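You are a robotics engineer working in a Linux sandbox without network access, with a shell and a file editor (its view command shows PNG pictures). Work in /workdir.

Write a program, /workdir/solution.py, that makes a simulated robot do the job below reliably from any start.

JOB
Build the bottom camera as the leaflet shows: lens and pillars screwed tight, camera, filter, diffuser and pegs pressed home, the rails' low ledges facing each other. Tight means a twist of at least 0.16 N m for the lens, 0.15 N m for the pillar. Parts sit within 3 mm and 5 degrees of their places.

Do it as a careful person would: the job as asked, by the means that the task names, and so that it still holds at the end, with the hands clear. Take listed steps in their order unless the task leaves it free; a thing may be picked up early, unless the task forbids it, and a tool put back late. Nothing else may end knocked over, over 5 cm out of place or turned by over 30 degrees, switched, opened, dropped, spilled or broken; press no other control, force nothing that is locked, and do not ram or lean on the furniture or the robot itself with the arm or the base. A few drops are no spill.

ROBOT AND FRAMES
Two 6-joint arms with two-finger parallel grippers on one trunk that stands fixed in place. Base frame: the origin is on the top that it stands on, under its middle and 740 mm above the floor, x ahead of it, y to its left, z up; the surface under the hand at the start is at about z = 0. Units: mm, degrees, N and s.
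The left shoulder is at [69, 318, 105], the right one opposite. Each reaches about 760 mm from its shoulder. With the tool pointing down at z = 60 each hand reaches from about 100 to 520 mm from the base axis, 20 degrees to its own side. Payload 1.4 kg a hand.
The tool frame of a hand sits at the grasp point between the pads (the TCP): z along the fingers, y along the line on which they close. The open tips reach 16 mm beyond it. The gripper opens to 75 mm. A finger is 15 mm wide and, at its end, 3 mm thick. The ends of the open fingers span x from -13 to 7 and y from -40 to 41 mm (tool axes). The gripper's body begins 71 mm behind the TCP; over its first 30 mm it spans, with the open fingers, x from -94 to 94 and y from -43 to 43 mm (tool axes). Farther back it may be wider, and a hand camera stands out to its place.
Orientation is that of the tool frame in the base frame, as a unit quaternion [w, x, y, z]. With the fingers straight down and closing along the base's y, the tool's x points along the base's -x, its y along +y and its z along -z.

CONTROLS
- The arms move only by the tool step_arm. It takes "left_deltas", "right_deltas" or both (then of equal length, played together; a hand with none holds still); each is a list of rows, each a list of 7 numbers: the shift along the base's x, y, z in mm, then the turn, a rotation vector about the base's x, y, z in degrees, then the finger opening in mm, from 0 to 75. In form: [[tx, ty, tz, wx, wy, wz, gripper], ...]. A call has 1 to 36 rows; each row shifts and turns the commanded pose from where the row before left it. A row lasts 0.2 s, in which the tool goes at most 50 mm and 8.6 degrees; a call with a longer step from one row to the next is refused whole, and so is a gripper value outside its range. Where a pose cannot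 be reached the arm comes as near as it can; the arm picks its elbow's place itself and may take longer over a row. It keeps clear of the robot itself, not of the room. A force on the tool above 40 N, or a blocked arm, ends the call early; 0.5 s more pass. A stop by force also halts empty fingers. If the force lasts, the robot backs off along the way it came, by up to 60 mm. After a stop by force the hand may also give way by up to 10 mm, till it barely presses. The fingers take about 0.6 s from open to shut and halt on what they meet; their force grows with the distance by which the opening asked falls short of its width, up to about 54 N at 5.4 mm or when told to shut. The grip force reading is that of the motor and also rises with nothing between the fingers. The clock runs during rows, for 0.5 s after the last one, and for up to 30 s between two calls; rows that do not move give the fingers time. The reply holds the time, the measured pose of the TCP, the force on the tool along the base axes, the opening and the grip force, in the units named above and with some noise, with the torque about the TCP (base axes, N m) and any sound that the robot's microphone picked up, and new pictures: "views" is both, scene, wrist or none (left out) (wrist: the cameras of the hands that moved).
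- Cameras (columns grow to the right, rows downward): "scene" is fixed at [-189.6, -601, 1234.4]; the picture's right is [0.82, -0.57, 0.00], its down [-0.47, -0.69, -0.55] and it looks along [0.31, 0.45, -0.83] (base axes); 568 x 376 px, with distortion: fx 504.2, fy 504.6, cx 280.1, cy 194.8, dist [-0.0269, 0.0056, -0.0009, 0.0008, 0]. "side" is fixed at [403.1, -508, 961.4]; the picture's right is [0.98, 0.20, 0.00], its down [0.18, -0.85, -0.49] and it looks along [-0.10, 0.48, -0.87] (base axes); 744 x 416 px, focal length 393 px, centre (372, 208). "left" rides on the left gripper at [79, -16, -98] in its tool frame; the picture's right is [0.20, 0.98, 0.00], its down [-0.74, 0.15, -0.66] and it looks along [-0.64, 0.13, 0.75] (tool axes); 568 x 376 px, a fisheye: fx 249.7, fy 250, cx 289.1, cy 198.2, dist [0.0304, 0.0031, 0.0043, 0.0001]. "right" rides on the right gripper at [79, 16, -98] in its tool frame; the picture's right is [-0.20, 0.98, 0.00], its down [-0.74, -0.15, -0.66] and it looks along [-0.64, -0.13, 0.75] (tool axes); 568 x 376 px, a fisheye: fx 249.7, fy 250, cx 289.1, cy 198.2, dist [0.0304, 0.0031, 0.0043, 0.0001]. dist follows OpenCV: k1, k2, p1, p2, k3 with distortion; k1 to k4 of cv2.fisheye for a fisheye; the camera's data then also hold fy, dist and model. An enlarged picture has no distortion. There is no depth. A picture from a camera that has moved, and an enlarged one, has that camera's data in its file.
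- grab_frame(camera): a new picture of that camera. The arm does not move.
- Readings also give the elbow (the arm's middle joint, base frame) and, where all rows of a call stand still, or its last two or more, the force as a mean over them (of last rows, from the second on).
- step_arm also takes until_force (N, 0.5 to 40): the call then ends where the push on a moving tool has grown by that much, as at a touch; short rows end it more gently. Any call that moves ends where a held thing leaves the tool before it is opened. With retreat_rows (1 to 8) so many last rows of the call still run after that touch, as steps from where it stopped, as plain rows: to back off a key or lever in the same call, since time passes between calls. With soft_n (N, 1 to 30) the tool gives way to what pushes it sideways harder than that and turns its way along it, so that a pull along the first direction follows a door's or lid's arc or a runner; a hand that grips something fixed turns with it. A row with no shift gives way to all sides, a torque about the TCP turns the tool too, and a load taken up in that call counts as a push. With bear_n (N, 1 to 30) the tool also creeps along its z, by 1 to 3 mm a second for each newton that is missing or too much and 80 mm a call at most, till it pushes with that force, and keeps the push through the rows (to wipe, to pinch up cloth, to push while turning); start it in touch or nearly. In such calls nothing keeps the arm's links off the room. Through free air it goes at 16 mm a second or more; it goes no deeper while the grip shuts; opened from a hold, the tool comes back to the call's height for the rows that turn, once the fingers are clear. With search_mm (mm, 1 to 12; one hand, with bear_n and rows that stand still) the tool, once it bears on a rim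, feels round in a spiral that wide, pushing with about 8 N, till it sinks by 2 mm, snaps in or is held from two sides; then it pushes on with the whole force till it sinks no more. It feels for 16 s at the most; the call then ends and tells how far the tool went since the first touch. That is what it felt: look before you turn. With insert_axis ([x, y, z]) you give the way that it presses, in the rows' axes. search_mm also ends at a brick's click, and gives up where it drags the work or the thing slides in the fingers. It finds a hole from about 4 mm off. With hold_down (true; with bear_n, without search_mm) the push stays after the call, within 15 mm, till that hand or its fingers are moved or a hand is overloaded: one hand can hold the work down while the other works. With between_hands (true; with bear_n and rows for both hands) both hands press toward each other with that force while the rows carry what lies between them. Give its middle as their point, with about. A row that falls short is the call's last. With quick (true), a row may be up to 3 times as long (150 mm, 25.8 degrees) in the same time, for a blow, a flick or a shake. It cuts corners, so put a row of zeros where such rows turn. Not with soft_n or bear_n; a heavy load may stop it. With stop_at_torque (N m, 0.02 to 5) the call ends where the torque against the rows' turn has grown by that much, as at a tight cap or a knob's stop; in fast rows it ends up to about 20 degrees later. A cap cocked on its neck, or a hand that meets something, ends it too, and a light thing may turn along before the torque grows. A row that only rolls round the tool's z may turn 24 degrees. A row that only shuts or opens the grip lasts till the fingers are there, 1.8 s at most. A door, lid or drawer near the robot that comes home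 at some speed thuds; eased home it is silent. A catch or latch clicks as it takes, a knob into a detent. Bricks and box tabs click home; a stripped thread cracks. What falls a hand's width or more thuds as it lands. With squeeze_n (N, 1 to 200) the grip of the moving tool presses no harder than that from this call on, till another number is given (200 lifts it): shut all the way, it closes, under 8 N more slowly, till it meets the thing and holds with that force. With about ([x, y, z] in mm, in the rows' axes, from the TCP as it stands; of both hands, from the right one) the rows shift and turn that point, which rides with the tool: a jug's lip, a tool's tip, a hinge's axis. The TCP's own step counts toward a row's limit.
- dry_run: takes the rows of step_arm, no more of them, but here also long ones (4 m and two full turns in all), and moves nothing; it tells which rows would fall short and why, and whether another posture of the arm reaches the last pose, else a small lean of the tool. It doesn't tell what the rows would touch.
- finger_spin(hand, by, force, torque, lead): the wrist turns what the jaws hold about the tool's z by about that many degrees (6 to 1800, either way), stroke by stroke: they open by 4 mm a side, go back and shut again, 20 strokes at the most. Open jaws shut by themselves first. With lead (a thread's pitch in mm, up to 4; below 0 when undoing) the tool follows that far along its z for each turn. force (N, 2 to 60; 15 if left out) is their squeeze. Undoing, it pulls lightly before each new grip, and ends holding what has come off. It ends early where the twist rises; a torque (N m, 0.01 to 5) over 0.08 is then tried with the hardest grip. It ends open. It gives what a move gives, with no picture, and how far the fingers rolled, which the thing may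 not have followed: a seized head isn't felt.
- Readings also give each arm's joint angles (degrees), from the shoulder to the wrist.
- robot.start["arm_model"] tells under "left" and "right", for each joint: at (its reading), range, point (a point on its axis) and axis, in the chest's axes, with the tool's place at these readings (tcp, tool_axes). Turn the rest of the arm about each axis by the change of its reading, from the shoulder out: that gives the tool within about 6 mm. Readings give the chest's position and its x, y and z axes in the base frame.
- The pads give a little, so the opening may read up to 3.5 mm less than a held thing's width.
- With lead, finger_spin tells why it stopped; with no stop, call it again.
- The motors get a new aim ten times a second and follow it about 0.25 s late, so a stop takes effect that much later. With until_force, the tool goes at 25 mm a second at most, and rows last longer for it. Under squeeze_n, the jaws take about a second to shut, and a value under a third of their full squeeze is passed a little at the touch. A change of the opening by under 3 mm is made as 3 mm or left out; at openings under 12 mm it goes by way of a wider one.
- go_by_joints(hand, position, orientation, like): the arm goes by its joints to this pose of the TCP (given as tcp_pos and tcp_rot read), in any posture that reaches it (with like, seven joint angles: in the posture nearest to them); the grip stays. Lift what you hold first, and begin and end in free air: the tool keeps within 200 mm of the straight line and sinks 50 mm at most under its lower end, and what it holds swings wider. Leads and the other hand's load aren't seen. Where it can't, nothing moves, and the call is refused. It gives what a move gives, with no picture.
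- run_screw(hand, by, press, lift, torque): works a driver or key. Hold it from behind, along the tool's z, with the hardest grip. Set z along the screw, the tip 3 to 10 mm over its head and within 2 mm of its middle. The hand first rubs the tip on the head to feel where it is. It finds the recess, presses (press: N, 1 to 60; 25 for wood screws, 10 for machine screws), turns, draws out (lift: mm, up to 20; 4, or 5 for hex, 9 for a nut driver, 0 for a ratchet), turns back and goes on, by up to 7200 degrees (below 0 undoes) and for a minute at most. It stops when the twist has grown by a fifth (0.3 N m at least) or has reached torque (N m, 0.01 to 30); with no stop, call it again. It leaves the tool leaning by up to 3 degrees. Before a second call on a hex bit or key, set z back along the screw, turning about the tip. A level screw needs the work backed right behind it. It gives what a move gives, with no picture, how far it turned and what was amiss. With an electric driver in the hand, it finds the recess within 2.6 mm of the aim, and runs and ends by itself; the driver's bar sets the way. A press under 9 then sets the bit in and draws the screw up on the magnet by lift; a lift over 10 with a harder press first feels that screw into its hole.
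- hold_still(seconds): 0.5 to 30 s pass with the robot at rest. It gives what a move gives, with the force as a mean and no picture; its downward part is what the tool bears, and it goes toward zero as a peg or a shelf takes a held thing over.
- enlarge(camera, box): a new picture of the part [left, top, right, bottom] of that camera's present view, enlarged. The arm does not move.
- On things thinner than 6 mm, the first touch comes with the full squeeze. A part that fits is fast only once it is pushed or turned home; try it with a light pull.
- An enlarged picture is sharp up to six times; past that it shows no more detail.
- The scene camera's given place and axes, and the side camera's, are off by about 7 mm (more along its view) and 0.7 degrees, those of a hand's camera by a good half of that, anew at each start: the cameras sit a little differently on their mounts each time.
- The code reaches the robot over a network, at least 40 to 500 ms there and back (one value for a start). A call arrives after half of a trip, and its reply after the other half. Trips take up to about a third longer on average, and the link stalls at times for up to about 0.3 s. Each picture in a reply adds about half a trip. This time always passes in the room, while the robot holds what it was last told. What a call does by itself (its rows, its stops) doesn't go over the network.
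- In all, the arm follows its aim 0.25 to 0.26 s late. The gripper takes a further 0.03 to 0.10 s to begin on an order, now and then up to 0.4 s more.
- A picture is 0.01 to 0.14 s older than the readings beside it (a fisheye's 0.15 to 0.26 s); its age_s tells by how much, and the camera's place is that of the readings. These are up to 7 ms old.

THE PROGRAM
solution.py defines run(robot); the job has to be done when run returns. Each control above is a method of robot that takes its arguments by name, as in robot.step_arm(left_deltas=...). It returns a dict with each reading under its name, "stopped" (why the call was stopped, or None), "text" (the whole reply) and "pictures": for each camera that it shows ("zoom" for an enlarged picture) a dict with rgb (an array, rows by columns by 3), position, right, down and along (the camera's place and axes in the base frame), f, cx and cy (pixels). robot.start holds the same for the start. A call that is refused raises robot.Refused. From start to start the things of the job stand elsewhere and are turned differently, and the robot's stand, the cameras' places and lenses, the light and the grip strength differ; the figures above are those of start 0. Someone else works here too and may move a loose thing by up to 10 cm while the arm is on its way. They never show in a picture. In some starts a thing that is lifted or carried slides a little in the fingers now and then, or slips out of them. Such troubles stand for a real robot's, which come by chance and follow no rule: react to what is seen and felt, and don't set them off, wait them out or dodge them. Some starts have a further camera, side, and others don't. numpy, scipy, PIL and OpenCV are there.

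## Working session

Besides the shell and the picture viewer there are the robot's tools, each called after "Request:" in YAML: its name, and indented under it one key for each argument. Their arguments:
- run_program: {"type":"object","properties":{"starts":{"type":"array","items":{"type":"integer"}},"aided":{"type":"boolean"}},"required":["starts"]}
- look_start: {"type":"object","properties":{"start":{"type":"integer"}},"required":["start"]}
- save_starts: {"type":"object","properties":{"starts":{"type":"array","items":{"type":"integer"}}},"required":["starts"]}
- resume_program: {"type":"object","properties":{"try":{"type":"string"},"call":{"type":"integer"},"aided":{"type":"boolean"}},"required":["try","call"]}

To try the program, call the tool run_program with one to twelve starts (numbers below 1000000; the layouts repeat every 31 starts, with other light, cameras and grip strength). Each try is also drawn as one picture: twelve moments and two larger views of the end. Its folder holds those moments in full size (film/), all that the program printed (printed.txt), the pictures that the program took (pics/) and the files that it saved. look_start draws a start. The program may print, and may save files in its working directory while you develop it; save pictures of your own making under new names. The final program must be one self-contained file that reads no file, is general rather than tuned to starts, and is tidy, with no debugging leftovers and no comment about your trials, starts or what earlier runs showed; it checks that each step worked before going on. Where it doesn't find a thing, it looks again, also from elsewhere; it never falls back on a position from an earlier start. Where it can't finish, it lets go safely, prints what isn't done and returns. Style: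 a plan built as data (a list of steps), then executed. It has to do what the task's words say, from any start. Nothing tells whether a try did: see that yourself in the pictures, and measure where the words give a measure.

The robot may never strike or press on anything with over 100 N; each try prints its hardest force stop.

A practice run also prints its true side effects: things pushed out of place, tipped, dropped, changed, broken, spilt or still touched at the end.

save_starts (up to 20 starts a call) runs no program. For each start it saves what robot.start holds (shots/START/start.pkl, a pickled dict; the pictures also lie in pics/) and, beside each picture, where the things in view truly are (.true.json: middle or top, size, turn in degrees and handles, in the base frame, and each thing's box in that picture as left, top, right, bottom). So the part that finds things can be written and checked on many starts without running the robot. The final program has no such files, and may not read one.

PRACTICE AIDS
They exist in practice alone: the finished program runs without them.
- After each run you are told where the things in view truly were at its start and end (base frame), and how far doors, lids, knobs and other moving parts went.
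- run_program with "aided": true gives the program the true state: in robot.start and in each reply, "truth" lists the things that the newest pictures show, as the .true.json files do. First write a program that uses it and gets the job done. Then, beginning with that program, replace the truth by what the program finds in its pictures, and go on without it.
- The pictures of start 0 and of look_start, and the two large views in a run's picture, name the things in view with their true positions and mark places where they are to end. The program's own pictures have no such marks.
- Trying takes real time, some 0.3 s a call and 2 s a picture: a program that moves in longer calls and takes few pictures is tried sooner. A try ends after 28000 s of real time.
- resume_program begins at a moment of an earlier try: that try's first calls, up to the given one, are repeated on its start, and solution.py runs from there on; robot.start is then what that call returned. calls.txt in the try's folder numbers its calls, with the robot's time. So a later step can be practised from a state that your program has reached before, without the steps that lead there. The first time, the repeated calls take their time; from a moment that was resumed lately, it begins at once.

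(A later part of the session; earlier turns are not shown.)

View /workdir/pics/m.png

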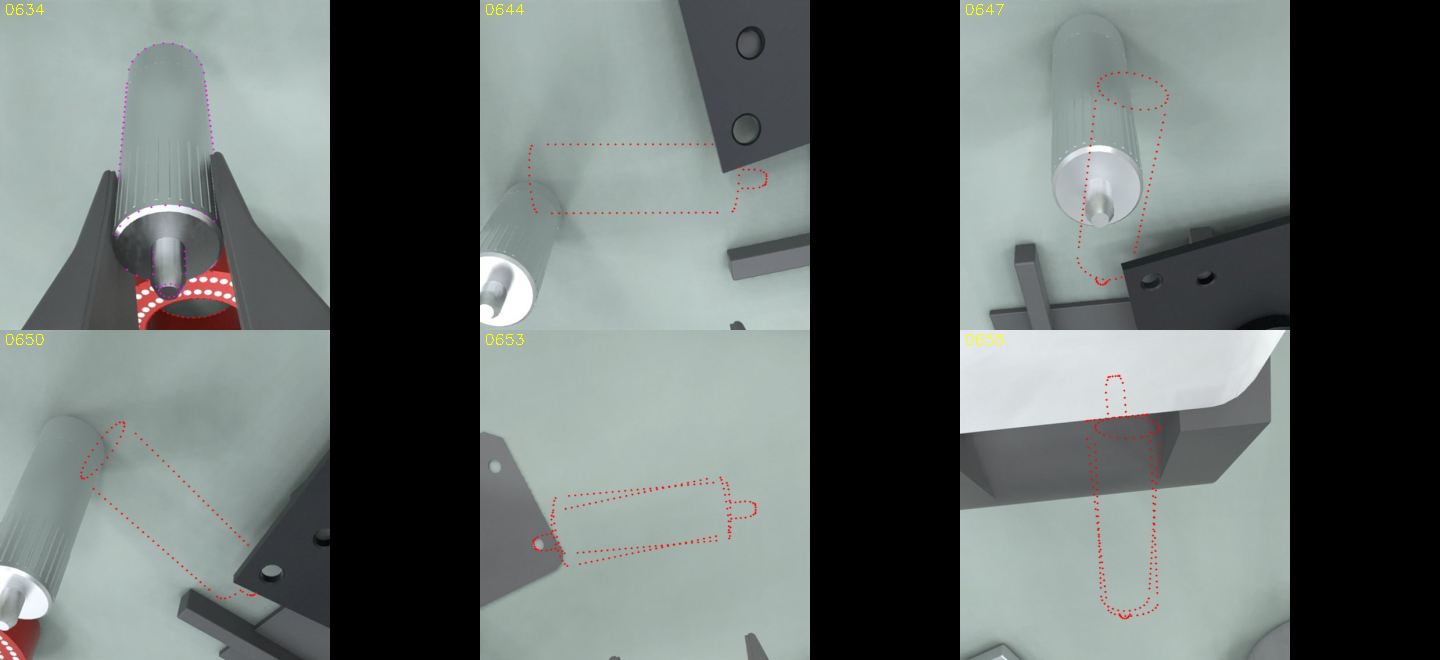

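```bash
cd /workdir; for s in 32 35; do echo == $s; grep -vE "obs [a-z ]* OK|REL|miss|STROKE|yaw" runs/042_start$s/log.txt | sed -n '/STOCK/,$p' | cut -c1-210 | sed -E 's/\(\[[-0-9., ]+\], \[[-0-9., ]+\], [-0-9.]+, /(/g'; done
```

```text
== 32
[106 373] STOCK base 5; plate 6; peg holder [436. 452.   7.]; peg 44; peg 10; peg 10; peg 9; ring light 10; diffuser 10; rail 4 y-0; rail 4 y0; camera 6; filter 9; lens 8; pillar 6; pillar 9; pillar 10; pillar 
[106 373] CHECKPOINT c0
[106 373] JOB rail 65
[106 373] LAY rail 8.1 left [ 450. -163.   20.   24.  -80. -126.]
[124 413]      obs ring light BAD q0.33 v0.1 s0 [ 0.21 -0.33  0.44 -0.02  0.08  0.05] 0.04s
[128 423]      obs ring light BAD q0.43 v0.1 s0 [ 0.02 -0.21  0.52 -0.08  0.12  0.03] 0.04s
[140 451]    CONFIRM rail [ 446.05 -158.19    6.85] 1 [0.45 0.96 0.43 0.4  0.88 0.92 0.45 0.5 ] [46.75  0.   58.91 82.74 35.33 23.23 41.28 53.91]
[140 451] FOUND [ 446.36 -158.33    0.05   -0.02   -0.16 -145.44] [(0, [0.0, 16.0]), (0, [0.0, 16.0])]
[140 451] FREED [ 446.36 -158.33    0.05   -0.02   -0.16 -145.44] [(0, [0.0, 16.0]), (0, [0.0, 16.0])]
[140 451] CHECKPOINT d140
[152 479] PICKED [ 444.24 -160.07   25.6    -0.55   -1.66 -145.59] [(1, [24.0, 42.0]), (0, [0.0, 16.0])]
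[159 492] DONE rail 65
[159 492] JOB lens tilt
[159 492] LAY lens 2.0 left [318. 139.  17.  27.  87. -27.]
[193 559]    CONFIRM lens [333.99 127.12  17.03] 1 [0.79 0.55] [ 0.   19.94]
[193 559] LAY lens 0.0 left [485. -79.   8.  11.  38. -32.]
[215 620]      obs lens BAD q0.27 v1.0 s2 [-10.06   5.07   0.37   0.03   0.01  -1.91] 1.72s
[218 627]      obs lens BAD q0.25 v1.0 s15 [-22.36  10.02   0.43   0.02   0.04 -21.95] 1.31s
[221 634]      obs lens BAD q0.31 v1.0 s13 [ -9.51   6.61   0.4   -0.02   0.02 -29.19] 1.24s
[224 642]    CONFIRM lens [493.19 -85.32  26.33] 0.71 [0.61 0.4 ] [ 4.   30.85]
[224 642] FOUND [481.36 -76.65   7.46  10.45  37.6  -29.81] [(37, [-5.0, 57.0])]
[224 642] FREED [481.36 -76.65   7.46  10.45  37.6  -29.81] [(37, [-5.0, 57.0])]
[224 642] CHECKPOINT d224
[236 668] PICKED [481.13 -77.33  31.76  15.17  35.07 -16.47] [(37, [19.0, 81.0])]
[245 690] DONE lens tilt
[245 690] JOB peg lie
[245 690] LAY peg 6.4 left [275. 325.   7.  73.  67. -73.]
[273 756]    CONFIRM peg [272.15 292.37   6.91] 1 [0.92 0.71] [ 0.   19.31]
[273 756] FOUND [274.92 324.82   6.86  72.58  67.15 -72.52] [(0, [6.0, 73.0]), (0, [6.0, 73.0]), ([424.0, 422.
[273 756] FORCED SPARE
[285 781] SPARE peg left 68 10.0
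[302 819]    CONFIRM peg [329.26 118.92   7.  ] 1 [0.77 0.54] [0.   7.23]
[304 826]    CONFIRM peg [329.26 118.92   7.  ] 1 [0.89 0.68] [ 0.   23.99]
[304 826] FREED [360.75 117.     6.92 -71.14 -66.26  66.29] [(0, [6.0, 73.0]), (0, [6.0, 73.0]), ([424.0, 422.
[304 826] CHECKPOINT d304
[317 858] PICKED [ 360.58  115.86   29.43 -123.61    5.25  126.42] [(0, [6.0, 73.0]), (0, [6.0, 73.0]), ([424.
[327 886] DONE peg lie
[327 886] JOB rail 180
[327 886] LAY rail 8.3 left [403. -82.  20. -64. -12.  20.]
[344 923]      obs lens BAD q0.29 v0.6 s0 [-0.82 -0.91 -0.21  0.05 -0.09 -0.05] 0.05s
[346 927]      obs lens BAD q0.44 v0.5 s1 [-0.18 -0.91 -0.38  0.05  0.04  0.  ] 0.06s
[348 932]      obs lens BAD q0.40 v0.5 s0 [-0.18 -0.75 -0.28  0.05  0.04 -0.  ] 0.06s
[360 961]    CONFIRM rail [397.84 -77.87   6.76] 1 [0.9  0.61 0.47 0.56 0.6  0.72 0.42 0.47] [ 0.   45.72 82.91 38.08 58.22 41.55 98.06 45.43]
[360 961] TROUBLE1 no lay [(0, [0.0, 16.0]), (0, [0.0, 16.0])]
[370 982]    CONFIRM rail [397.82 -77.85   6.74] 1 [0.93 0.65 0.63 0.6  0.94 0.96 0.69 0.71] [-19.85  25.69  16.1   39.14  16.1    4.    21.72   5.87]
[370 982] LAY rail 9.9 left [426. -18.  20. -61. -26.  41.]
[372 998] TROUBLE1 a place is out of reach [(0, [0.0, 16.0]), (0, [0.0, 16.0])]
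[387 1021]    CONFIRM rail [398.04 -77.86   6.77] 1 [0.69 0.53 0.51 0.44 0.71 0.64 0.4  0.43] [-21.7   -4.41   8.46   2.34   4.    12.81  37.33   5.54]
[387 1021] LAY rail 8.5 right [461. -79.  20. -40. -65. 102.]
[408 1070]      obs rail BAD q0.07 v0.9 s14 [ -0.92  -3.95  -0.08  -0.03   0.06 -33.07] 1.86s
[411 1075]      obs rail BAD q0.13 v1.0 s31 [ -0.23  -3.09   0.09   0.07  -0.06 -50.42] 1.84s
[414 1081]      obs rail BAD q0.09 v1.0 s21 [ -3.97  -1.06   0.09  -0.02   0.15 -40.81] 1.91s
[417 1087]    CONFIRM rail [446.14 -86.99   6.81] 0.83 [0.34 0.34 0.63 0.47 0.36 0.64 0.68 0.86] [86.37 62.95 33.34 58.92 34.14  8.34 27.55  4.  ]
[419 1100]    CONFIRM rail [446.14 -86.99   6.81] 0.83 [0.46 0.45 0.53 0.54 0.49 0.39 0.59 0.69] [86.37 62.95 33.34 58.92 34.14  8.34 27.55  4.  ]
[421 1109]    CONFIRM rail [446.14 -86.99   6.81] 0.83 [0.37 0.31 0.51 0.26 0.29 0.39 0.59 0.68] [86.37 62.95 33.34 58.92 34.14  8.34 27.55  4.  ]
[423 1118]    CONFIRM rail [446.14 -86.99   6.81] 0.83 [0.37 0.33 0.6  0.58 0.42 0.44 0.62 0.87] [168.53 132.39  68.01  85.61  54.06  35.34  53.38   4.  ]
[423 1118] TROUBLE1 no lay [(0, [0.0, 16.0]), (90, [0.0, 14.0])]
[423 1118] JOB pillar pin
[432 1146]    CONFIRM pillar [346.51 235.45  13.1 ] 1 [0.75 0.66] [ 0.   12.65]
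[432 1146] FOUND [331.44 272.05  13.03  52.06  78.61 -52.1 ] [(90, [0.0, 26.0]), (90, [0.0, 26.0]), ([343.0, 225
[432 1146] FORCED SPARE
[448 1180] SPARE pillar left 7 11.0
[449 1184]    TEXT step_arm stopped in row 7 (left hand): the held thing left the tool; the commanded pose is now the measured one
[449 1184] TROUBLE1 the arm was stopped: stopped in row 7 (left hand): the held thing left the tool; the commanded pose is now the measured one [(90, [0.0, 26.0
[458 1197]      obs pillar BAD q0.10 v1.0 s3 [-10.86  -7.12   0.01  -0.01  -0.02   3.87] 1.36s
[461 1203]      obs pillar BAD q0.11 v1.0 s1 [ 1.78 -1.72  0.05  0.01  0.06  5.26] 1.27s
[464 1208]      obs pillar BAD q0.07 v1.0 s1 [ 5.9   4.28 -0.21  0.04 -0.04  2.13] 1.37s
[467 1215]    CONFIRM pillar [415.32 130.92  13.  ] 0.73 [0.5  0.63] [29.45  0.  ]
[475 1227]    CONFIRM pillar [413.75 141.86  12.98] 1 [0.67 0.65] [ 0.   16.95]
[475 1227] FOUND [409.16 183.36  13.05  63.87  72.69 -63.77] [(90, [0.0, 26.0]), (90, [0.0, 26.0]), ([409.0, 132
[475 1227] FORCED SPARE
[493 1260] SPARE pillar left 7 11.5
[515 1306]    CONFIRM pillar [ 26.22 117.72  13.01] 1 [0.69 0.61] [ 0.   16.15]
[515 1306] FREED [  60.22   96.66   13.   -109.97   30.17  109.99] [(90, [0.0, 26.0]), (90, [0.0, 26.0]), ([17.0
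[515 1306] CHECKPOINT d515
[531 1340] PICKED [  57.88   97.03   39.73 -110.93   30.16  110.53] [(90, [0.0, 26.0]), (90, [0.0, 26.0]), ([15.
[543 1378] DONE pillar pin
[543 1378] JOB filter nudge
[551 1391]    CONFIRM filter [533.36 511.58   5.91] 1 [0.86] [0.]
[551 1391] FOUND [533.95 512.08   0.14  -0.02   0.01  71.65] [(0, [0.0, 12.0])]
[551 1391] NUDGE filter [533.95 512.08   5.99] left [-25.  -43.3   0. ] 27 [ 29.36  38.07 -40.08  21.   -21.08  47.72]
[554 1416]      obs filter BAD q0.00 v1.0 s0 [ 0.  0.  0.  0. -0. -0.] 1.32s
[555 1416]      obs filter BAD q0.00 v1.0 s0 [ 0.  0.  0.  0. -0.  0.] 1.38s
[555 1416] TROUBLE1 the filter is not where it was [(0, [0.0, 12.0])]
[563 1430]      obs filter BAD q0.00 v1.0 s0 [ 0.  0.  0. -0. -0.  0.] 1.92s
[566 1438]      obs filter BAD q0.00 v1.0 s0 [ 0.  0. -0.  0.  0.  0.] 1.88s
[569 1444]      obs filter BAD q0.00 v1.0 s0 [ 0.  0. -0. -0. -0. -0.] 1.61s
[572 1450]    CONFIRM filter [622.17 509.5    5.85] 0.54 [0.97] [0.]
[580 1465]    CONFIRM filter [626.13 509.51   5.88] 1 [0.92] [0.]
[580 1465] FOUND [625.95 508.45   0.01  -0.06   0.02 -66.61] [(0, [0.0, 12.0])]
[580 1465] NUDGE filter [625.95 508.45   5.86] left [-35.36  35.36   0.  ] 6 [ 22.13  42.68 -58.73  61.29  -9.47 -28.14]
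[588 1488]    TEXT step_arm stopped in row 12 (left hand): the force on the tool passed its limit at 40 N (the readings are from after the stop); the commanded pose is now the measured one
[588 1488] TROUBLE1 the arm was stopped: stopped in row 12 (left hand): the force on the tool passed its limit at 40 N (the readings are from after the stop); the commanded pose is now the measured one [([619.0
[602 1508]    CONFIRM filter [625.86 509.43   5.92] 1 [0.84] [0.]
[610 1519]    CONFIRM filter [625.79 508.48   5.92] 1 [0.87] [0.]
[610 1519] FOUND [626.42 510.28   0.11  -0.06  -0.16 -66.62] [(0, [0.0, 12.0])]
[610 1519] NUDGE filter [626.41 510.29   5.96] left [-35.36  35.36   0.  ] 8 [ 22.39  31.56 -32.93  36.18  -9.37 -30.43]
[632 1563]    CONFIRM filter [592.95 548.15   6.06] 1 [0.93] [0.]
[632 1563] NUDGED [593.62 548.61   6.04] [(0, [0.0, 12.0])]
[632 1563] FREED [593.63 548.59   0.19  -0.1   -0.2  -66.67] [(0, [0.0, 12.0])]
[632 1563] CHECKPOINT d632
[648 1595] PICKED [596.37 549.69  32.57  -0.09  -1.47  23.18] [(1, [32.0, 45.0])]
[658 1624] DONE filter nudge
[658 1624] JOB lens flip
[658 1624] LAY lens 4.2 right [ 493. -454.   17. -117.   20.  117.]
[690 1693]    CONFIRM lens [ 464.85 -444.01   17.02] 1 [0.63 0.39] [ 0.   22.33]
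[690 1693] TROUBLE1 no lay [(90, [-3.0, 37.0])]
[704 1720]    CONFIRM lens [ 463.7  -442.86   17.04] 1 [0.62 0.43] [ 0.  21.4]
[704 1720] LAY lens 1.0 right [ 474. -283.   17. -125.    4.  125.]
[735 1780]    CONFIRM lens [ 445.3  -280.73   16.97] 1 [0.8  0.52] [ 0.   24.87]
[735 1780] TROUBLE1 no lay [(90, [-3.0, 37.0])]
[749 1803]    CONFIRM lens [ 444.43 -280.92   16.91] 1 [0.59 0.43] [ 0.   18.88]
[751 1809]    CONFIRM lens [ 444.43 -280.92   16.91] 1 [0.72 0.48] [ 0.   52.42]
[751 1809] LAY lens 0.0 right [ 324. -415.   17.   74.   66.  -74.]
[778 1868]    CONFIRM lens [ 319.55 -437.04   17.03] 1 [0.7  0.51] [ 0.   30.04]
[778 1868] TROUBLE1 no lay [(90, [-3.0, 37.0])]
[778 1868] JOB rail -65
[778 1868] LAY rail 10.8 right [ 498. -320.   20.  -44.  -60.   94.]
[799 1915]      obs rail BAD q0.01 v1.0 s0 [-5.33  0.79 -0.02 -0.    0.   -1.5 ] 1.89s
[802 1920]      obs rail BAD q0.03 v1.0 s0 [-0.    1.38  0.01  0.01  0.   -1.  ] 1.98s
[805 1927]      obs rail BAD q0.05 v1.0 s26 [ -7.28 -10.01  -0.21  -0.06   0.06 -43.8 ] 1.94s
[808 1934]    CONFIRM rail [ 498.72 -318.58    6.81] 0.83 [0.8  0.47 0.44 0.34 0.87 0.81 0.37 0.38] [-3.8  20.64 25.81 32.46  4.   17.75 58.05 42.88]
[810 1945]    CONFIRM rail [ 498.72 -318.58    6.81] 0.83 [0.67 0.32 0.38 0.31 0.83 0.7  0.34 0.35] [-17.96  66.25  48.89  59.68   4.    29.45 116.36  94.46]
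[810 1945] FOUND [ 498.39 -317.99   -0.02   -0.09   -0.04  106.49] [(0, [0.0, 16.0]), (90, [0.0, 14.0])]
[810 1945] FREED [ 498.39 -317.99   -0.02   -0.09   -0.04  106.49] [(0, [0.0, 16.0]), (90, [0.0, 14.0])]
[810 1945] CHECKPOINT d810
[822 1978] PICKED [ 495.61 -317.88   26.63   -0.09   -0.37  106.68] [(0, [25.0, 42.0]), (90, [0.0, 14.0])]
[831 1994] DONE rail -65
[831 1994] JOB peg lie
[831 1994] LAY peg 6.0 left [393. 513.   7. -97.  46.  97.]
[862 2060]    CONFIRM peg [373.7  541.18   6.94] 1 [0.84 0.64] [ 0.   17.99]
[862 2060] FOUND [395.01 518.04   6.86 -97.45  45.48  97.54] [(0, [6.0, 73.0]), (0, [6.0, 73.0]), ([368.0, 535
[862 2060] FORCED SPARE
[872 2078] SPARE peg left 68 10.0
[890 2122]    CONFIRM peg [321.54 -30.22   6.98] 1 [0.97 0.53] [ 0.   36.88]
[890 2122] FREED [323.71 -62.8    6.89 -89.91  -3.32   3.32] [(0, [6.0, 73.0]), (0, [6.0, 73.0]), ([314.0, -31
[890 2122] CHECKPOINT d890
[904 2154] PICKED [336.09 -62.2   30.41 -82.38  57.77  85.07] [(0, [6.0, 73.0]), (0, [6.0, 73.0]), ([317.0, -3
[913 2177] DONE peg lie
[913 2177] FINISHED
== 35
[111 350] STOCK base 8; plate 11; peg holder [388. -64.   7.]; peg 7; peg 7; peg 8; peg 8; ring light 7; diffuser 11; rail 9 y-1; rail 11 y-1; camera 7; filter [252.  20.   6.]; lens 12; pillar 8; pillar 2; pil
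[111 350] CHECKPOINT c0
[111 350] JOB rail -65
[111 350] LAY rail 8.1 right [247. 217.  20. -19. -85. 133.]
[115 364]      obs rail BAD q0.30 v0.7 s5 [-16.51   0.01  -0.18   0.04   0.04   2.1 ] 1.23s
[116 364]      obs rail BAD q0.31 v0.7 s6 [-17.24   0.03  -0.39   0.04  -0.03   2.2 ] 1.28s
[116 364] TROUBLE1 the rail is not where it was [(0, [0.0, 16.0]), (0, [0.0, 16.0])]
[124 377]      obs rail BAD q0.35 v1.0 s7 [-15.8    8.54  -0.37   0.09  -0.25   2.58] 1.46s
[127 385]      obs rail BAD q0.41 v1.0 s12 [-16.24  16.25  -0.71   0.02  -0.32   2.23] 1.22s
[130 389]      obs rail BAD q0.40 v1.0 s15 [-17.99  16.25  -1.46   0.02  -0.48   2.41] 1.34s
[133 394]    CONFIRM rail [ 462.98 -108.02    6.81] 0.81 [0.89 0.66 0.44 0.56 0.49 0.71 0.4  0.37] [  0.    49.43  89.44  47.85  66.23  53.1  104.55  69.97]
[133 394] LAY rail 9.4 right [317. 291.  20. -18. -85. 134.]
[156 451]    TEXT step_arm right hand out of reach, approached as far as the arm can: row 4 (row 4: the arm would meet the other arm; short by 14.0 mm and 1.0 degrees)
[157 459] RENEW [ 1.11  0.03  3.5  -3.16 -2.84  1.89]
[161 464]      obs rail BAD q0.12 v1.0 s17 [-13.53 -19.53  -0.49  -0.09   0.12 -23.56] 1.17s
[164 469]      obs rail BAD q0.12 v1.0 s19 [-14.67 -22.55   0.53  -0.09   0.04 -22.86] 0.82s
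[167 475]    CONFIRM rail [209.16 299.13   6.81] 0.74 [0.35 0.47 0.38 0.34 0.78 0.98 0.5  0.58] [53.99 33.01 87.02 82.85 13.8   4.   53.73 50.95]
[167 475] FOUND [202.29 299.7   15.07  37.17 176.12   0.04] [(180, [0.0, 16.0]), (0, [0.0, 16.0])]
[167 475] SPARE rail left 14 10.0
[186 517]      obs rail BAD q0.02 v1.0 s2 [-0.12 10.1   0.04  0.07 -0.02  3.94] 0.94s
[189 523]      obs rail BAD q0.05 v0.9 s7 [ 16.55  -7.22   0.08  -0.05  -0.11 -12.11] 1.10s
[192 527]      obs rail BAD q0.02 v1.0 s0 [-0.02  0.14 -0.   -0.02  0.    3.37] 1.01s
[195 532]    CONFIRM rail [393.42 314.38   6.81] 0.83 [0.34 0.45 0.95 1.   0.79 0.83 0.68 0.69] [70.34 66.36 10.    4.   43.05 50.2  56.05 67.7 ]
[197 540]    CONFIRM rail [393.42 314.38   6.81] 0.83 [0.46 0.41 0.77 0.95 0.61 0.4  0.52 0.62] [124.2   89.28  33.57   4.    93.26  99.27 114.89 114.77]
[197 540] SPARE rail left 10 10.0
[200 553]      obs pillar BAD q0.55 v1.0 s3 [-1.65 -0.49 -0.61  0.12  0.14 -0.34] 0.05s
[200 553]      obs pillar BAD q0.38 v0.3 s0 [-0.27 -0.44  0.18 -0.05  0.01 -0.04] 0.04s
[202 556]      obs pillar BAD q0.55 v1.0 s1 [-1.07 -0.    0.69 -0.2  -0.05 -0.17] 0.05s
[202 556]      obs pillar BAD q0.23 v0.3 s1 [ 0.03 -0.97  0.38 -0.01  0.11 -0.01] 0.04s
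[204 561]      obs pillar BAD q0.50 v1.0 s2 [-1.53 -0.44  0.34 -0.22 -0.02 -0.22] 0.02s
[204 561]      obs pillar BAD q0.57 v0.3 s1 [ 1.02  0.32 -0.39 -0.01 -0.08 -0.06] 0.02s
[207 565]      obs pillar BAD q0.54 v1.0 s2 [-1.71 -0.02  0.13 -0.2   0.05 -0.2 ] 0.04s
[210 578]      obs pillar BAD q0.58 v0.2 s1 [ 0.49  0.27  0.58  0.01 -0.05  0.07] 0.04s
[219 594]      obs rail BAD q0.04 v1.0 s13 [ -0.19 -18.21  -0.04  -0.05   0.   -23.23] 1.40s
[222 599]      obs rail BAD q0.03 v1.0 s9 [ -0.01  -9.65  -0.04  -0.06   0.02 -23.68] 1.31s
[225 604]      obs rail BAD q0.08 v1.0 s25 [-11.12  -0.16  -0.52   0.06   0.16 -43.06] 1.33s
[228 609]    CONFIRM rail [332.81 281.18   6.81] 0.83 [0.4  0.46 0.56 0.72 0.56 0.49 0.39 0.28] [22.79 42.22 19.3   4.   26.59 38.83 41.85 46.87]
[228 609] SPARE rail left 10 10.0
[233 625]      obs pillar BAD q0.54 v1.0 s1 [-0.55  0.45  0.27 -0.03 -0.01  0.08] 0.06s
[238 634]      obs pillar BAD q0.56 v1.0 s0 [ 0.13  0.16  0.31 -0.07 -0.04  0.06] 0.05s
[240 639]      obs pillar BAD q0.58 v0.5 s1 [ 0.13  0.41  0.75  0.15 -0.05 -0.08] 0.05s
[247 652]      obs rail BAD q0.05 v0.9 s2 [ 1.15 -1.67  0.02 -0.04  0.02 12.51] 1.14s
[250 657]      obs rail BAD q0.02 v0.9 s1 [-1.3   2.75 -0.03 -0.01  0.01  6.02] 1.90s
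[254 670]      obs rail BAD q0.09 v0.8 s17 [  6.16 -17.84   0.1   -0.09  -0.03  28.62] 1.01s
[257 675]      obs pillar BAD q0.54 v0.6 s0 [-0.27 -0.37  0.14 -0.05  0.01 -0.12] 1.07s
[257 675]    CONFIRM rail [298.14 152.59   6.81] 0.85 [0.48 0.3  0.87 1.   0.63 0.75 0.74 0.74] [24.2  53.2   6.    4.   47.2  28.67 32.16 13.41]
[259 685]    CONFIRM rail [298.14 152.59   6.81] 0.85 [0.34 0.25 0.78 0.98 0.6  0.39 0.56 0.64] [ 85.57 167.42  30.27   4.   102.85  81.34  86.01  62.42]
[259 685] SPARE rail left 10 10.0
[262 698]      obs pillar BAD q0.56 v1.0 s1 [-0.43 -0.27  0.04 -0.05 -0.01 -0.15] 0.12s
[262 698]      obs peg BAD q0.52 v0.4 s0 [-0.03 -0.56  0.05  0.   -0.   -0.03] 0.04s
[264 702]      obs pillar BAD q0.54 v1.0 s2 [-0.44 -0.35  0.07 -0.15 -0.11 -0.23] 0.04s
[264 702]      obs peg BAD q0.54 v0.5 s1 [-0.24 -0.73  0.4   0.05 -0.09 -0.03] 0.05s
[266 706]      obs pillar BAD q0.48 v1.0 s1 [-0.57  0.01  0.23 -0.02 -0.05 -0.1 ] 0.04s
[268 711]    TEXT step_arm stopped in row 6 (left hand): the held thing left the tool; the commanded pose is now the measured one
[268 711] TROUBLE1 the arm was stopped: stopped in row 6 (left hand): the held thing left the tool; the commanded pose is now the measured one [(90, [0.0, 14.0]
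[277 722]      obs rail BAD q0.05 v0.9 s0 [-0.08  1.92  0.03  0.01  0.    4.08] 1.49s
[280 728]      obs rail BAD q0.06 v1.0 s0 [-3.59 -0.25 -0.25 -0.01  0.02  0.35] 1.62s
[283 735]      obs rail BAD q0.05 v0.9 s3 [ 0.38  2.98  0.    0.01 -0.   14.78] 1.28s
[286 741]    CONFIRM rail [299.34 150.04   6.81] 0.8 [0.49 0.45 0.95 1.   0.41 0.58 0.65 0.62] [69.09 59.04 10.    4.   48.12 68.11 81.43 54.61]
[288 752]    CONFIRM rail [299.34 150.04   6.81] 0.8 [0.32 0.36 0.8  1.   0.53 0.58 0.53 0.66] [146.82 151.05  32.97   4.    83.7   95.52 147.32  98.01]
[296 770]    CONFIRM rail [300.2  149.83   7.01] 1 [1.   0.95 0.25 0.34 0.68 0.61 0.6  0.6 ] [ 4.    6.1  70.15 58.78 53.81 58.56 73.7  45.04]
[298 780]    CONFIRM rail [300.2  149.83   7.01] 1 [1.   0.79 0.36 0.35 0.66 0.52 0.57 0.51] [  4.    29.45 163.95 134.27  99.22 124.07 100.54  81.48]
[298 780] FOUND [293.4  151.71   7.52 -63.17  78.12 -77.93] [(90, [0.0, 14.0]), (0, [0.0, 16.0])]
[298 780] SPARE rail left 10 10.0
[310 814]      obs base BAD q0.51 v0.9 s5 [ 1.79 -1.5   0.18  0.31  0.13 -0.14] 0.06s
[312 818]      obs base BAD q0.53 v0.9 s7 [ 0.45 -0.85 -0.2   0.12 -0.81  0.48] 0.08s
[318 837]      obs rail BAD q0.34 v1.0 s19 [-2.17  1.79  0.93  0.14 -0.01 38.33] 1.51s
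[321 843]      obs rail BAD q0.38 v1.0 s18 [ 2.69  5.22 -0.16  0.17 -0.28 37.82] 1.59s
[327 853]    CONFIRM rail [197.29 -90.65   6.81] 0.84 [0.63 0.84 0.44 0.46 0.63 0.52 0.43 0.65] [50.39  0.   59.75 73.96 30.38 32.65 34.17 12.28]
[327 853] FREED [ 197.67  -91.39    0.03    0.      0.05 -141.88] [(0, [0.0, 16.0]), (0, [0.0, 16.0])]
[327 853] CHECKPOINT d327
[337 879] PICKED [ 197.41  -91.54   25.     -0.07   -0.29 -141.62] [(0, [24.0, 40.0]), (0, [0.0, 16.0])]
[344 894] DONE rail -65
[344 894] JOB lens flip
[344 894] LAY lens 2.8 left [302. 133.  17.  27.  87. -27.]
[376 962]    CONFIRM lens [317.85 120.38  17.06] 1 [0.71 0.53] [ 0.   19.34]
[376 962] TROUBLE1 no lay [(90, [-2.0, 36.0])]
[390 990]    CONFIRM lens [318.09 120.27  17.05] 1 [0.62 0.4 ] [ 0.  33.2]
[390 990] LAY lens 0.0 left [263. 311.  17.  89.  54. -89.]
[415 1049]    CONFIRM lens [247.49 291.2   17.01] 1 [0.57 0.45] [ 0.   22.75]
[417 1055]    CONFIRM lens [247.49 291.2   17.01] 1 [0.71 0.44] [ 0.   54.55]
[417 1055] TROUBLE1 no lay [(90, [-5.0, 39.0])]
[431 1082]    CONFIRM lens [248.17 290.76  17.  ] 1 [0.6  0.53] [ 0.   16.04]
[433 1088]    CONFIRM lens [248.17 290.76  17.  ] 1 [0.78 0.53] [ 0.   34.38]
[433 1088] LAY lens 0.0 left [ 252.  104.   17. -116.   20.  116.]
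[458 1143]    CONFIRM lens [227.12 112.15  16.99] 1 [0.64 0.46] [0.   9.97]
[458 1143] TROUBLE1 no lay [(90, [-2.0, 36.0])]
[458 1143] JOB pillar low
[466 1166]    CONFIRM pillar [386.12 141.24  13.16] 1 [0.54 0.51] [ 0.   13.45]
[468 1171]    CONFIRM pillar [386.12 141.24  13.16] 1 [0.62 0.53] [ 0.   35.39]
[468 1171] FOUND [363.5  174.89  13.31  44.73  81.9  -44.59] [(90, [0.0, 26.0]), (90, [0.0, 26.0]), ([381.0, 142.
[468 1171] FORCED SPARE
[478 1188] SPARE pillar left 26 10.0
[493 1214]    CONFIRM pillar [269.43 264.83  13.04] 1 [0.75 0.64] [ 0.   18.54]
[493 1214] FREED [229.72 271.57  13.1    7.29  89.85  -7.28] [(90, [0.0, 26.0]), (90, [0.0, 26.0]), ([266.0, 268.
[493 1214] CHECKPOINT d493
[509 1246] PICKED [229.82 271.05  37.23   7.23  89.56  -6.54] [(90, [0.0, 26.0]), (90, [0.0, 26.0]), ([268.0, 267
[518 1267] DONE pillar low
[518 1267] JOB peg lie
[518 1267] LAY peg 5.3 right [ 163. -263.    7.  -32.   86.   32.]
[548 1333]    CONFIRM peg [ 188.11 -239.99    6.95] 1 [0.81 0.59] [ 0.   17.95]
[548 1333] FOUND [ 164.14 -260.01    6.87  -31.5    85.89   31.53] [(0, [6.0, 73.0]), (0, [6.0, 73.0]), ([382.0, 
[548 1333] FORCED SPARE
[560 1353] SPARE peg right 68 10.0
[577 1381]    CONFIRM peg [ 184.92 -396.08    6.97] 1 [0.89 0.64] [ 0.   22.79]
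[577 1381] FREED [ 153.27 -401.63    6.92  -73.94   61.37  -61.42] [(0, [6.0, 73.0]), (0, [6.0, 73.0]), ([382.0, 
[577 1381] CHECKPOINT d577
[589 1401] PICKED [ 155.31 -402.52   31.52   -8.25   88.53    8.46] [(0, [6.0, 73.0]), (0, [6.0, 73.0]), ([382.0,
[598 1420] DONE peg lie
[598 1420] JOB rail 65
[598 1420] LAY rail 8.1 right [325. 283.  20.  64. -16. -25.]
[611 1446]    TEXT step_arm heard: thud | stopped in row 19 (right hand): the held thing left the tool; the commanded pose is now the measured one
[611 1446] TROUBLE1 the arm was stopped: stopped in row 19 (right hand): the held thing left the tool; the commanded pose is now the measured one [(0, [0.0, 16.
[616 1452]      obs rail BAD q0.15 v0.9 s13 [ -1.38 -24.82   0.14  -0.06  -0.08 -10.03] 1.81s
[619 1458]      obs rail BAD q0.20 v0.7 s15 [ -2.13 -26.47  -0.04  -0.06  -0.01 -10.97] 1.75s
[622 1464]      obs rail BAD q0.13 v0.9 s5 [14.    8.69  0.26  0.03 -0.04 -3.01] 1.53s
[625 1470]      obs base BAD q0.58 v0.5 s1 [ 0.09 -0.52  0.08  0.12  0.08 -0.03] 1.15s
[625 1470]    CONFIRM rail [ 350.64 -184.13   19.17] 0.8 [0.84 0.67 0.4  0.48 0.57 0.62 0.52 0.54] [ 0.   50.84 81.95 35.66 46.06 38.05 32.27 38.96]
[625 1470] LAY rail 10.0 right [362. 278.  20.  64. -16. -25.]
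[654 1546]    CONFIRM rail [363.92 279.75   6.88] 1 [0.89 0.61 0.33 0.34 0.63 0.71 0.28 0.37] [  0.    54.88  45.4   55.45  21.38  37.65 110.78  68.64]
[654 1546] FOUND [363.13 279.67   0.07   0.15  -0.14 -28.68] [(0, [0.0, 16.0]), (0, [0.0, 16.0])]
[654 1546] FREED [363.13 279.67   0.07   0.15  -0.14 -28.68] [(0, [0.0, 16.0]), (0, [0.0, 16.0])]
[654 1546] CHECKPOINT d654
[664 1574] PICKED [361.56 279.79  25.21   0.46  -0.3  -28.55] [(0, [0.0, 16.0]), (1, [25.0, 41.0])]
[673 1594] DONE rail 65
[673 1594] JOB lens tilt
[673 1594] LAY lens 1.0 right [318. 216.   8. -19.  35.  55.]
[691 1644]      obs rail BAD q0.15 v0.2 s0 [ 0.01  0.01  0.24  0.01 -0.07  0.05] 0.06s
[695 1650]      obs rail BAD q0.29 v0.2 s6 [ 0.2  -0.27  0.95  0.05 -0.31  0.05] 0.05s
[701 1668]      obs lens BAD q0.33 v1.0 s8 [-14.73 -11.68  -0.59   0.     0.45  12.39] 1.31s
[704 1674]      obs lens BAD q0.24 v1.0 s22 [-28.49  17.65   1.16   0.01  -0.23 -11.46] 1.41s
[707 1679]      obs lens BAD q0.24 v1.0 s8 [  9.67  14.3    1.11   0.05  -0.07 -18.65] 1.66s
[710 1687]    CONFIRM lens [325.49 222.64  26.33] 0.71 [0.63 0.37] [ 4.   21.76]
[710 1687] FOUND [320.38 213.09   7.42 -18.91  35.27  54.23] [(37, [-5.0, 57.0])]
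[710 1687] FREED [320.38 213.09   7.42 -18.91  35.27  54.23] [(37, [-5.0, 57.0])]
[710 1687] CHECKPOINT d710
[724 1719] PICKED [318.16 213.75  31.19 -19.35  36.17  54.13] [(37, [19.0, 81.0])]
[731 1736] DONE lens tilt
[731 1736] JOB pillar nudge
[740 1752]    CONFIRM pillar [108.33 -30.62  13.12] 1 [0.81 0.73] [ 0.   18.26]
[740 1752] FOUND [108.38  10.16  13.13  68.5   69.79 -68.49] [(90, [0.0, 26.0]), (90, [0.0, 26.0]), ([193.0, 269.
[740 1752] NUDGE pillar [109.25 -36.34  13.12] left [ 0. 50.  0.] 32 [-68.38  55.68 -74.99  13.71 -17.66 -78.6 ]
[761 1825]    CONFIRM pillar [108.37  11.85  13.22] 1 [0.61 0.53] [ 0.  26.5]
[761 1825] NUDGED [108.79   5.84  13.27] [(90, [0.0, 26.0]), (90, [-3.0, 28.0]), ([193.0, 269.0, 13.0], [26.0, 26.0, 
[761 1825] FREED [104.28  52.12  13.02  64.95  71.58 -65.3 ] [(90, [0.0, 26.0]), (90, [-3.0, 28.0]), ([193.0, 269.0, 
[761 1825] CHECKPOINT d761
[772 1856] PICKED [103.98  52.36  39.08  73.28 -66.61  73.63] [(90, [0.0, 26.0]), (90, [23.0, 53.0]), ([193.0, 269.0,
[774 1865]      obs lens BAD q0.59 v0.3 s0 [0.19 0.52 0.09 0.01 0.07 0.01] 0.55s
[780 1880] TROUBLE1 the hand doesn't get to where it is sent [(90, [0.0, 26.0]), (92, [12.0, 46.0]), ([193.0, 269
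[784 1886] FREED [276.47 333.13  57.02  56.46 -80.14  52.34] [(90, [0.0, 26.0]), (93, [35.0, 71.0]), ([193.0, 269
[784 1886] CHECKPOINT d784
[784 1886] PICKED [276.47 333.13  57.02  56.46 -80.14  52.34] [(90, [0.0, 26.0]), (93, [35.0, 71.0]), ([193.0, 26
[793 1909] DONE pillar nudge
[793 1909] JOB rail 180
[793 1909] LAY rail 9.4 right [ 298.  218.   20.   -1.   96. -151.]
[807 1939]      obs lens BAD q0.48 v1.0 s2 [ 0.87  1.08  0.26  0.36 -0.11 -0.07] 0.04s
[809 1942]      obs lens BAD q0.52 v1.0 s1 [ 0.1  -0.02  0.49  0.08  0.13 -0.02] 0.05s
[816 1964]      obs rail BAD q0.00 v1.0 s0 [-0.  0.  0.  0.  0. -0.] 1.66s
[819 1970]      obs rail BAD q0.00 v1.0 s0 [ 0.  0. -0.  0. -0. -0.] 1.76s
[822 1976]      obs rail BAD q0.02 v1.0 s5 [-10.67   3.15  -0.04   0.01   0.01 -13.53] 1.49s
[826 1987]      obs camera BAD q0.39 v0.6 s1 [ 0.12 -0.05 -0.4   0.1   0.18  0.15] 0.04s
[826 1987]    CONFIRM rail [392.6  -57.79  66.76] 0.51 [0.25 0.11 0.14 0.18 0.3  0.28 0.16 0.11] [4. 4. 4. 4. 4. 4. 4. 4.]
[828 1996]    CONFIRM rail [ 465.81 -109.78   24.01] 0.46 [0.25 0.31 0.41 0.36 0.4  0.36 0.38 0.24] [0. 0. 4. 4. 4. 4. 4. 4.]
[830 2007]    CONFIRM rail [ 465.81 -109.78   24.01] 0.46 [0.28 0.29 0.4  0.47 0.38 0.32 0.4  0.35] [ 3.01 22.94 25.9   4.   32.47 13.25 13.26 16.45]
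[832 2021]    CONFIRM rail [ 465.81 -109.78   24.01] 0.46 [0.16 0.45 0.19 0.31 0.37 0.47 0.6  0.54] [34.02 48.44 57.63 30.12 56.8  26.45 13.26 20.55]
[834 2035]    CONFIRM rail [ 465.81 -109.78   24.01] 0.46 [0.47 0.49 0.51 0.46 0.55 0.51 0.52 0.45] [26.56 61.34 63.05 33.29 56.8  37.7  18.31 27.25]
[834 2035] LAY rail 29.8 right [ 347.  269.   19.   -5. -172.   49.]
[837 2051]      obs rail BAD q0.32 v0.4 s8 [  7.39 -18.2   -1.5   -0.27   0.18 -12.5 ] 1.08s
[838 2051]      obs rail BAD q0.34 v0.4 s9 [  7.49 -18.47  -1.51  -0.27   0.18 -12.45] 1.35s
[838 2051] TROUBLE1 the rail is not where it was [(90, [0.0, 14.0]), (0, [0.0, 16.0])]
[849 2069]      obs rail BAD q0.41 v1.0 s16 [-16.67  -2.21  -0.79  -0.59  -0.42  25.63] 1.18s
[852 2075]      obs rail BAD q0.43 v0.8 s11 [  0.88 -23.31  -1.64  -0.19  -0.02  -1.48] 1.96s
[855 2080]    CONFIRM rail [ 497.35 -151.24    6.81] 0.75 [0.46 0.44 0.96 0.99 0.63 0.63 0.79 0.78] [44.1  58.68  7.3   4.   66.89 66.88 30.58 36.74]
[857 2090]    CONFIRM rail [ 497.35 -151.24    6.81] 0.75 [0.34 0.6  0.61 0.87 0.5  0.59 0.77 0.82] [44.1  58.68  7.3   4.   66.89 66.88 30.58 36.74]
[859 2097]    CONFIRM rail [ 497.35 -151.24    6.81] 0.75 [0.47 0.56 0.97 1.   0.58 0.63 0.73 0.67] [102.49 102.45   3.15   4.    91.48 115.36  76.48  72.23]
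[861 2107]    CONFIRM rail [ 497.35 -151.24    6.81] 0.75 [0.47 0.46 0.58 0.82 0.51 0.58 0.59 0.62] [102.49 102.45   3.15   4.    91.48 115.36  76.48  72.23]
[861 2107] TROUBLE1 no lay [(90, [0.0, 14.0]), (0, [0.0, 16.0])]
[871 2124]    CONFIRM rail [ 497.55 -147.49    8.05] 1 [0.95 1.   0.62 0.75 0.85 0.84 0.49 0.35] [ 2.8   4.   47.03 28.34 -3.96 -3.86 22.58 78.61]
[873 2131]    CONFIRM rail [ 497.55 -147.49    8.05] 1 [0.6  0.79 0.5  0.49 0.7  0.74 0.34 0.46] [ 2.8   4.   47.03 28.34 -3.96 -3.86 22.58 78.61]
[875 2139]    CONFIRM rail [ 497.55 -147.49    8.05] 1 [0.81 0.78 0.47 0.52 0.7  0.75 0.42 0.61] [ 2.8   4.   47.03 28.34 -3.96 -3.86 22.58 78.61]
[877 2147]    CONFIRM rail [ 497.55 -147.49    8.05] 1 [0.61 0.87 0.46 0.69 0.61 0.66 0.46 0.45] [ 2.8   4.   47.03 28.34 -3.96 -3.86 22.58 78.61]
[877 2147] TROUBLE1 no lay [(90, [0.0, 14.0]), (0, [0.0, 16.0])]
[877 2147] JOB pillar pin
[886 2169]    CONFIRM pillar [127.75 128.1   13.01] 1 [0.74 0.65] [ 0.   16.53]
[886 2169] FOUND [134.71 168.07  12.96  76.67  64.17 -76.69] [(90, [0.0, 26.0]), (90, [-3.0, 28.0]), ([193.0, 269
[886 2169] FORCED SPARE
[902 2198] SPARE pillar left 7 11.7
[922 2239]    CONFIRM pillar [ 190.13 -144.81   13.04] 1 [0.65 0.64] [0.   5.71]
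[924 2245]    CONFIRM pillar [ 190.13 -144.81   13.04] 1 [0.73 0.68] [ 0.   22.36]
[924 2245] FREED [ 182.79 -104.44   13.08   60.71   74.38  -60.69] [(90, [0.0, 26.0]), (90, [-3.0, 28.0]), ([193.
[924 2245] CHECKPOINT d924
[934 2270] PICKED [ 182.44 -105.63   38.1    60.04   74.57  -60.82] [(90, [0.0, 26.0]), (90, [-3.0, 28.0]), ([193
[943 2300] DONE pillar pin
[943 2300] FINISHED
```

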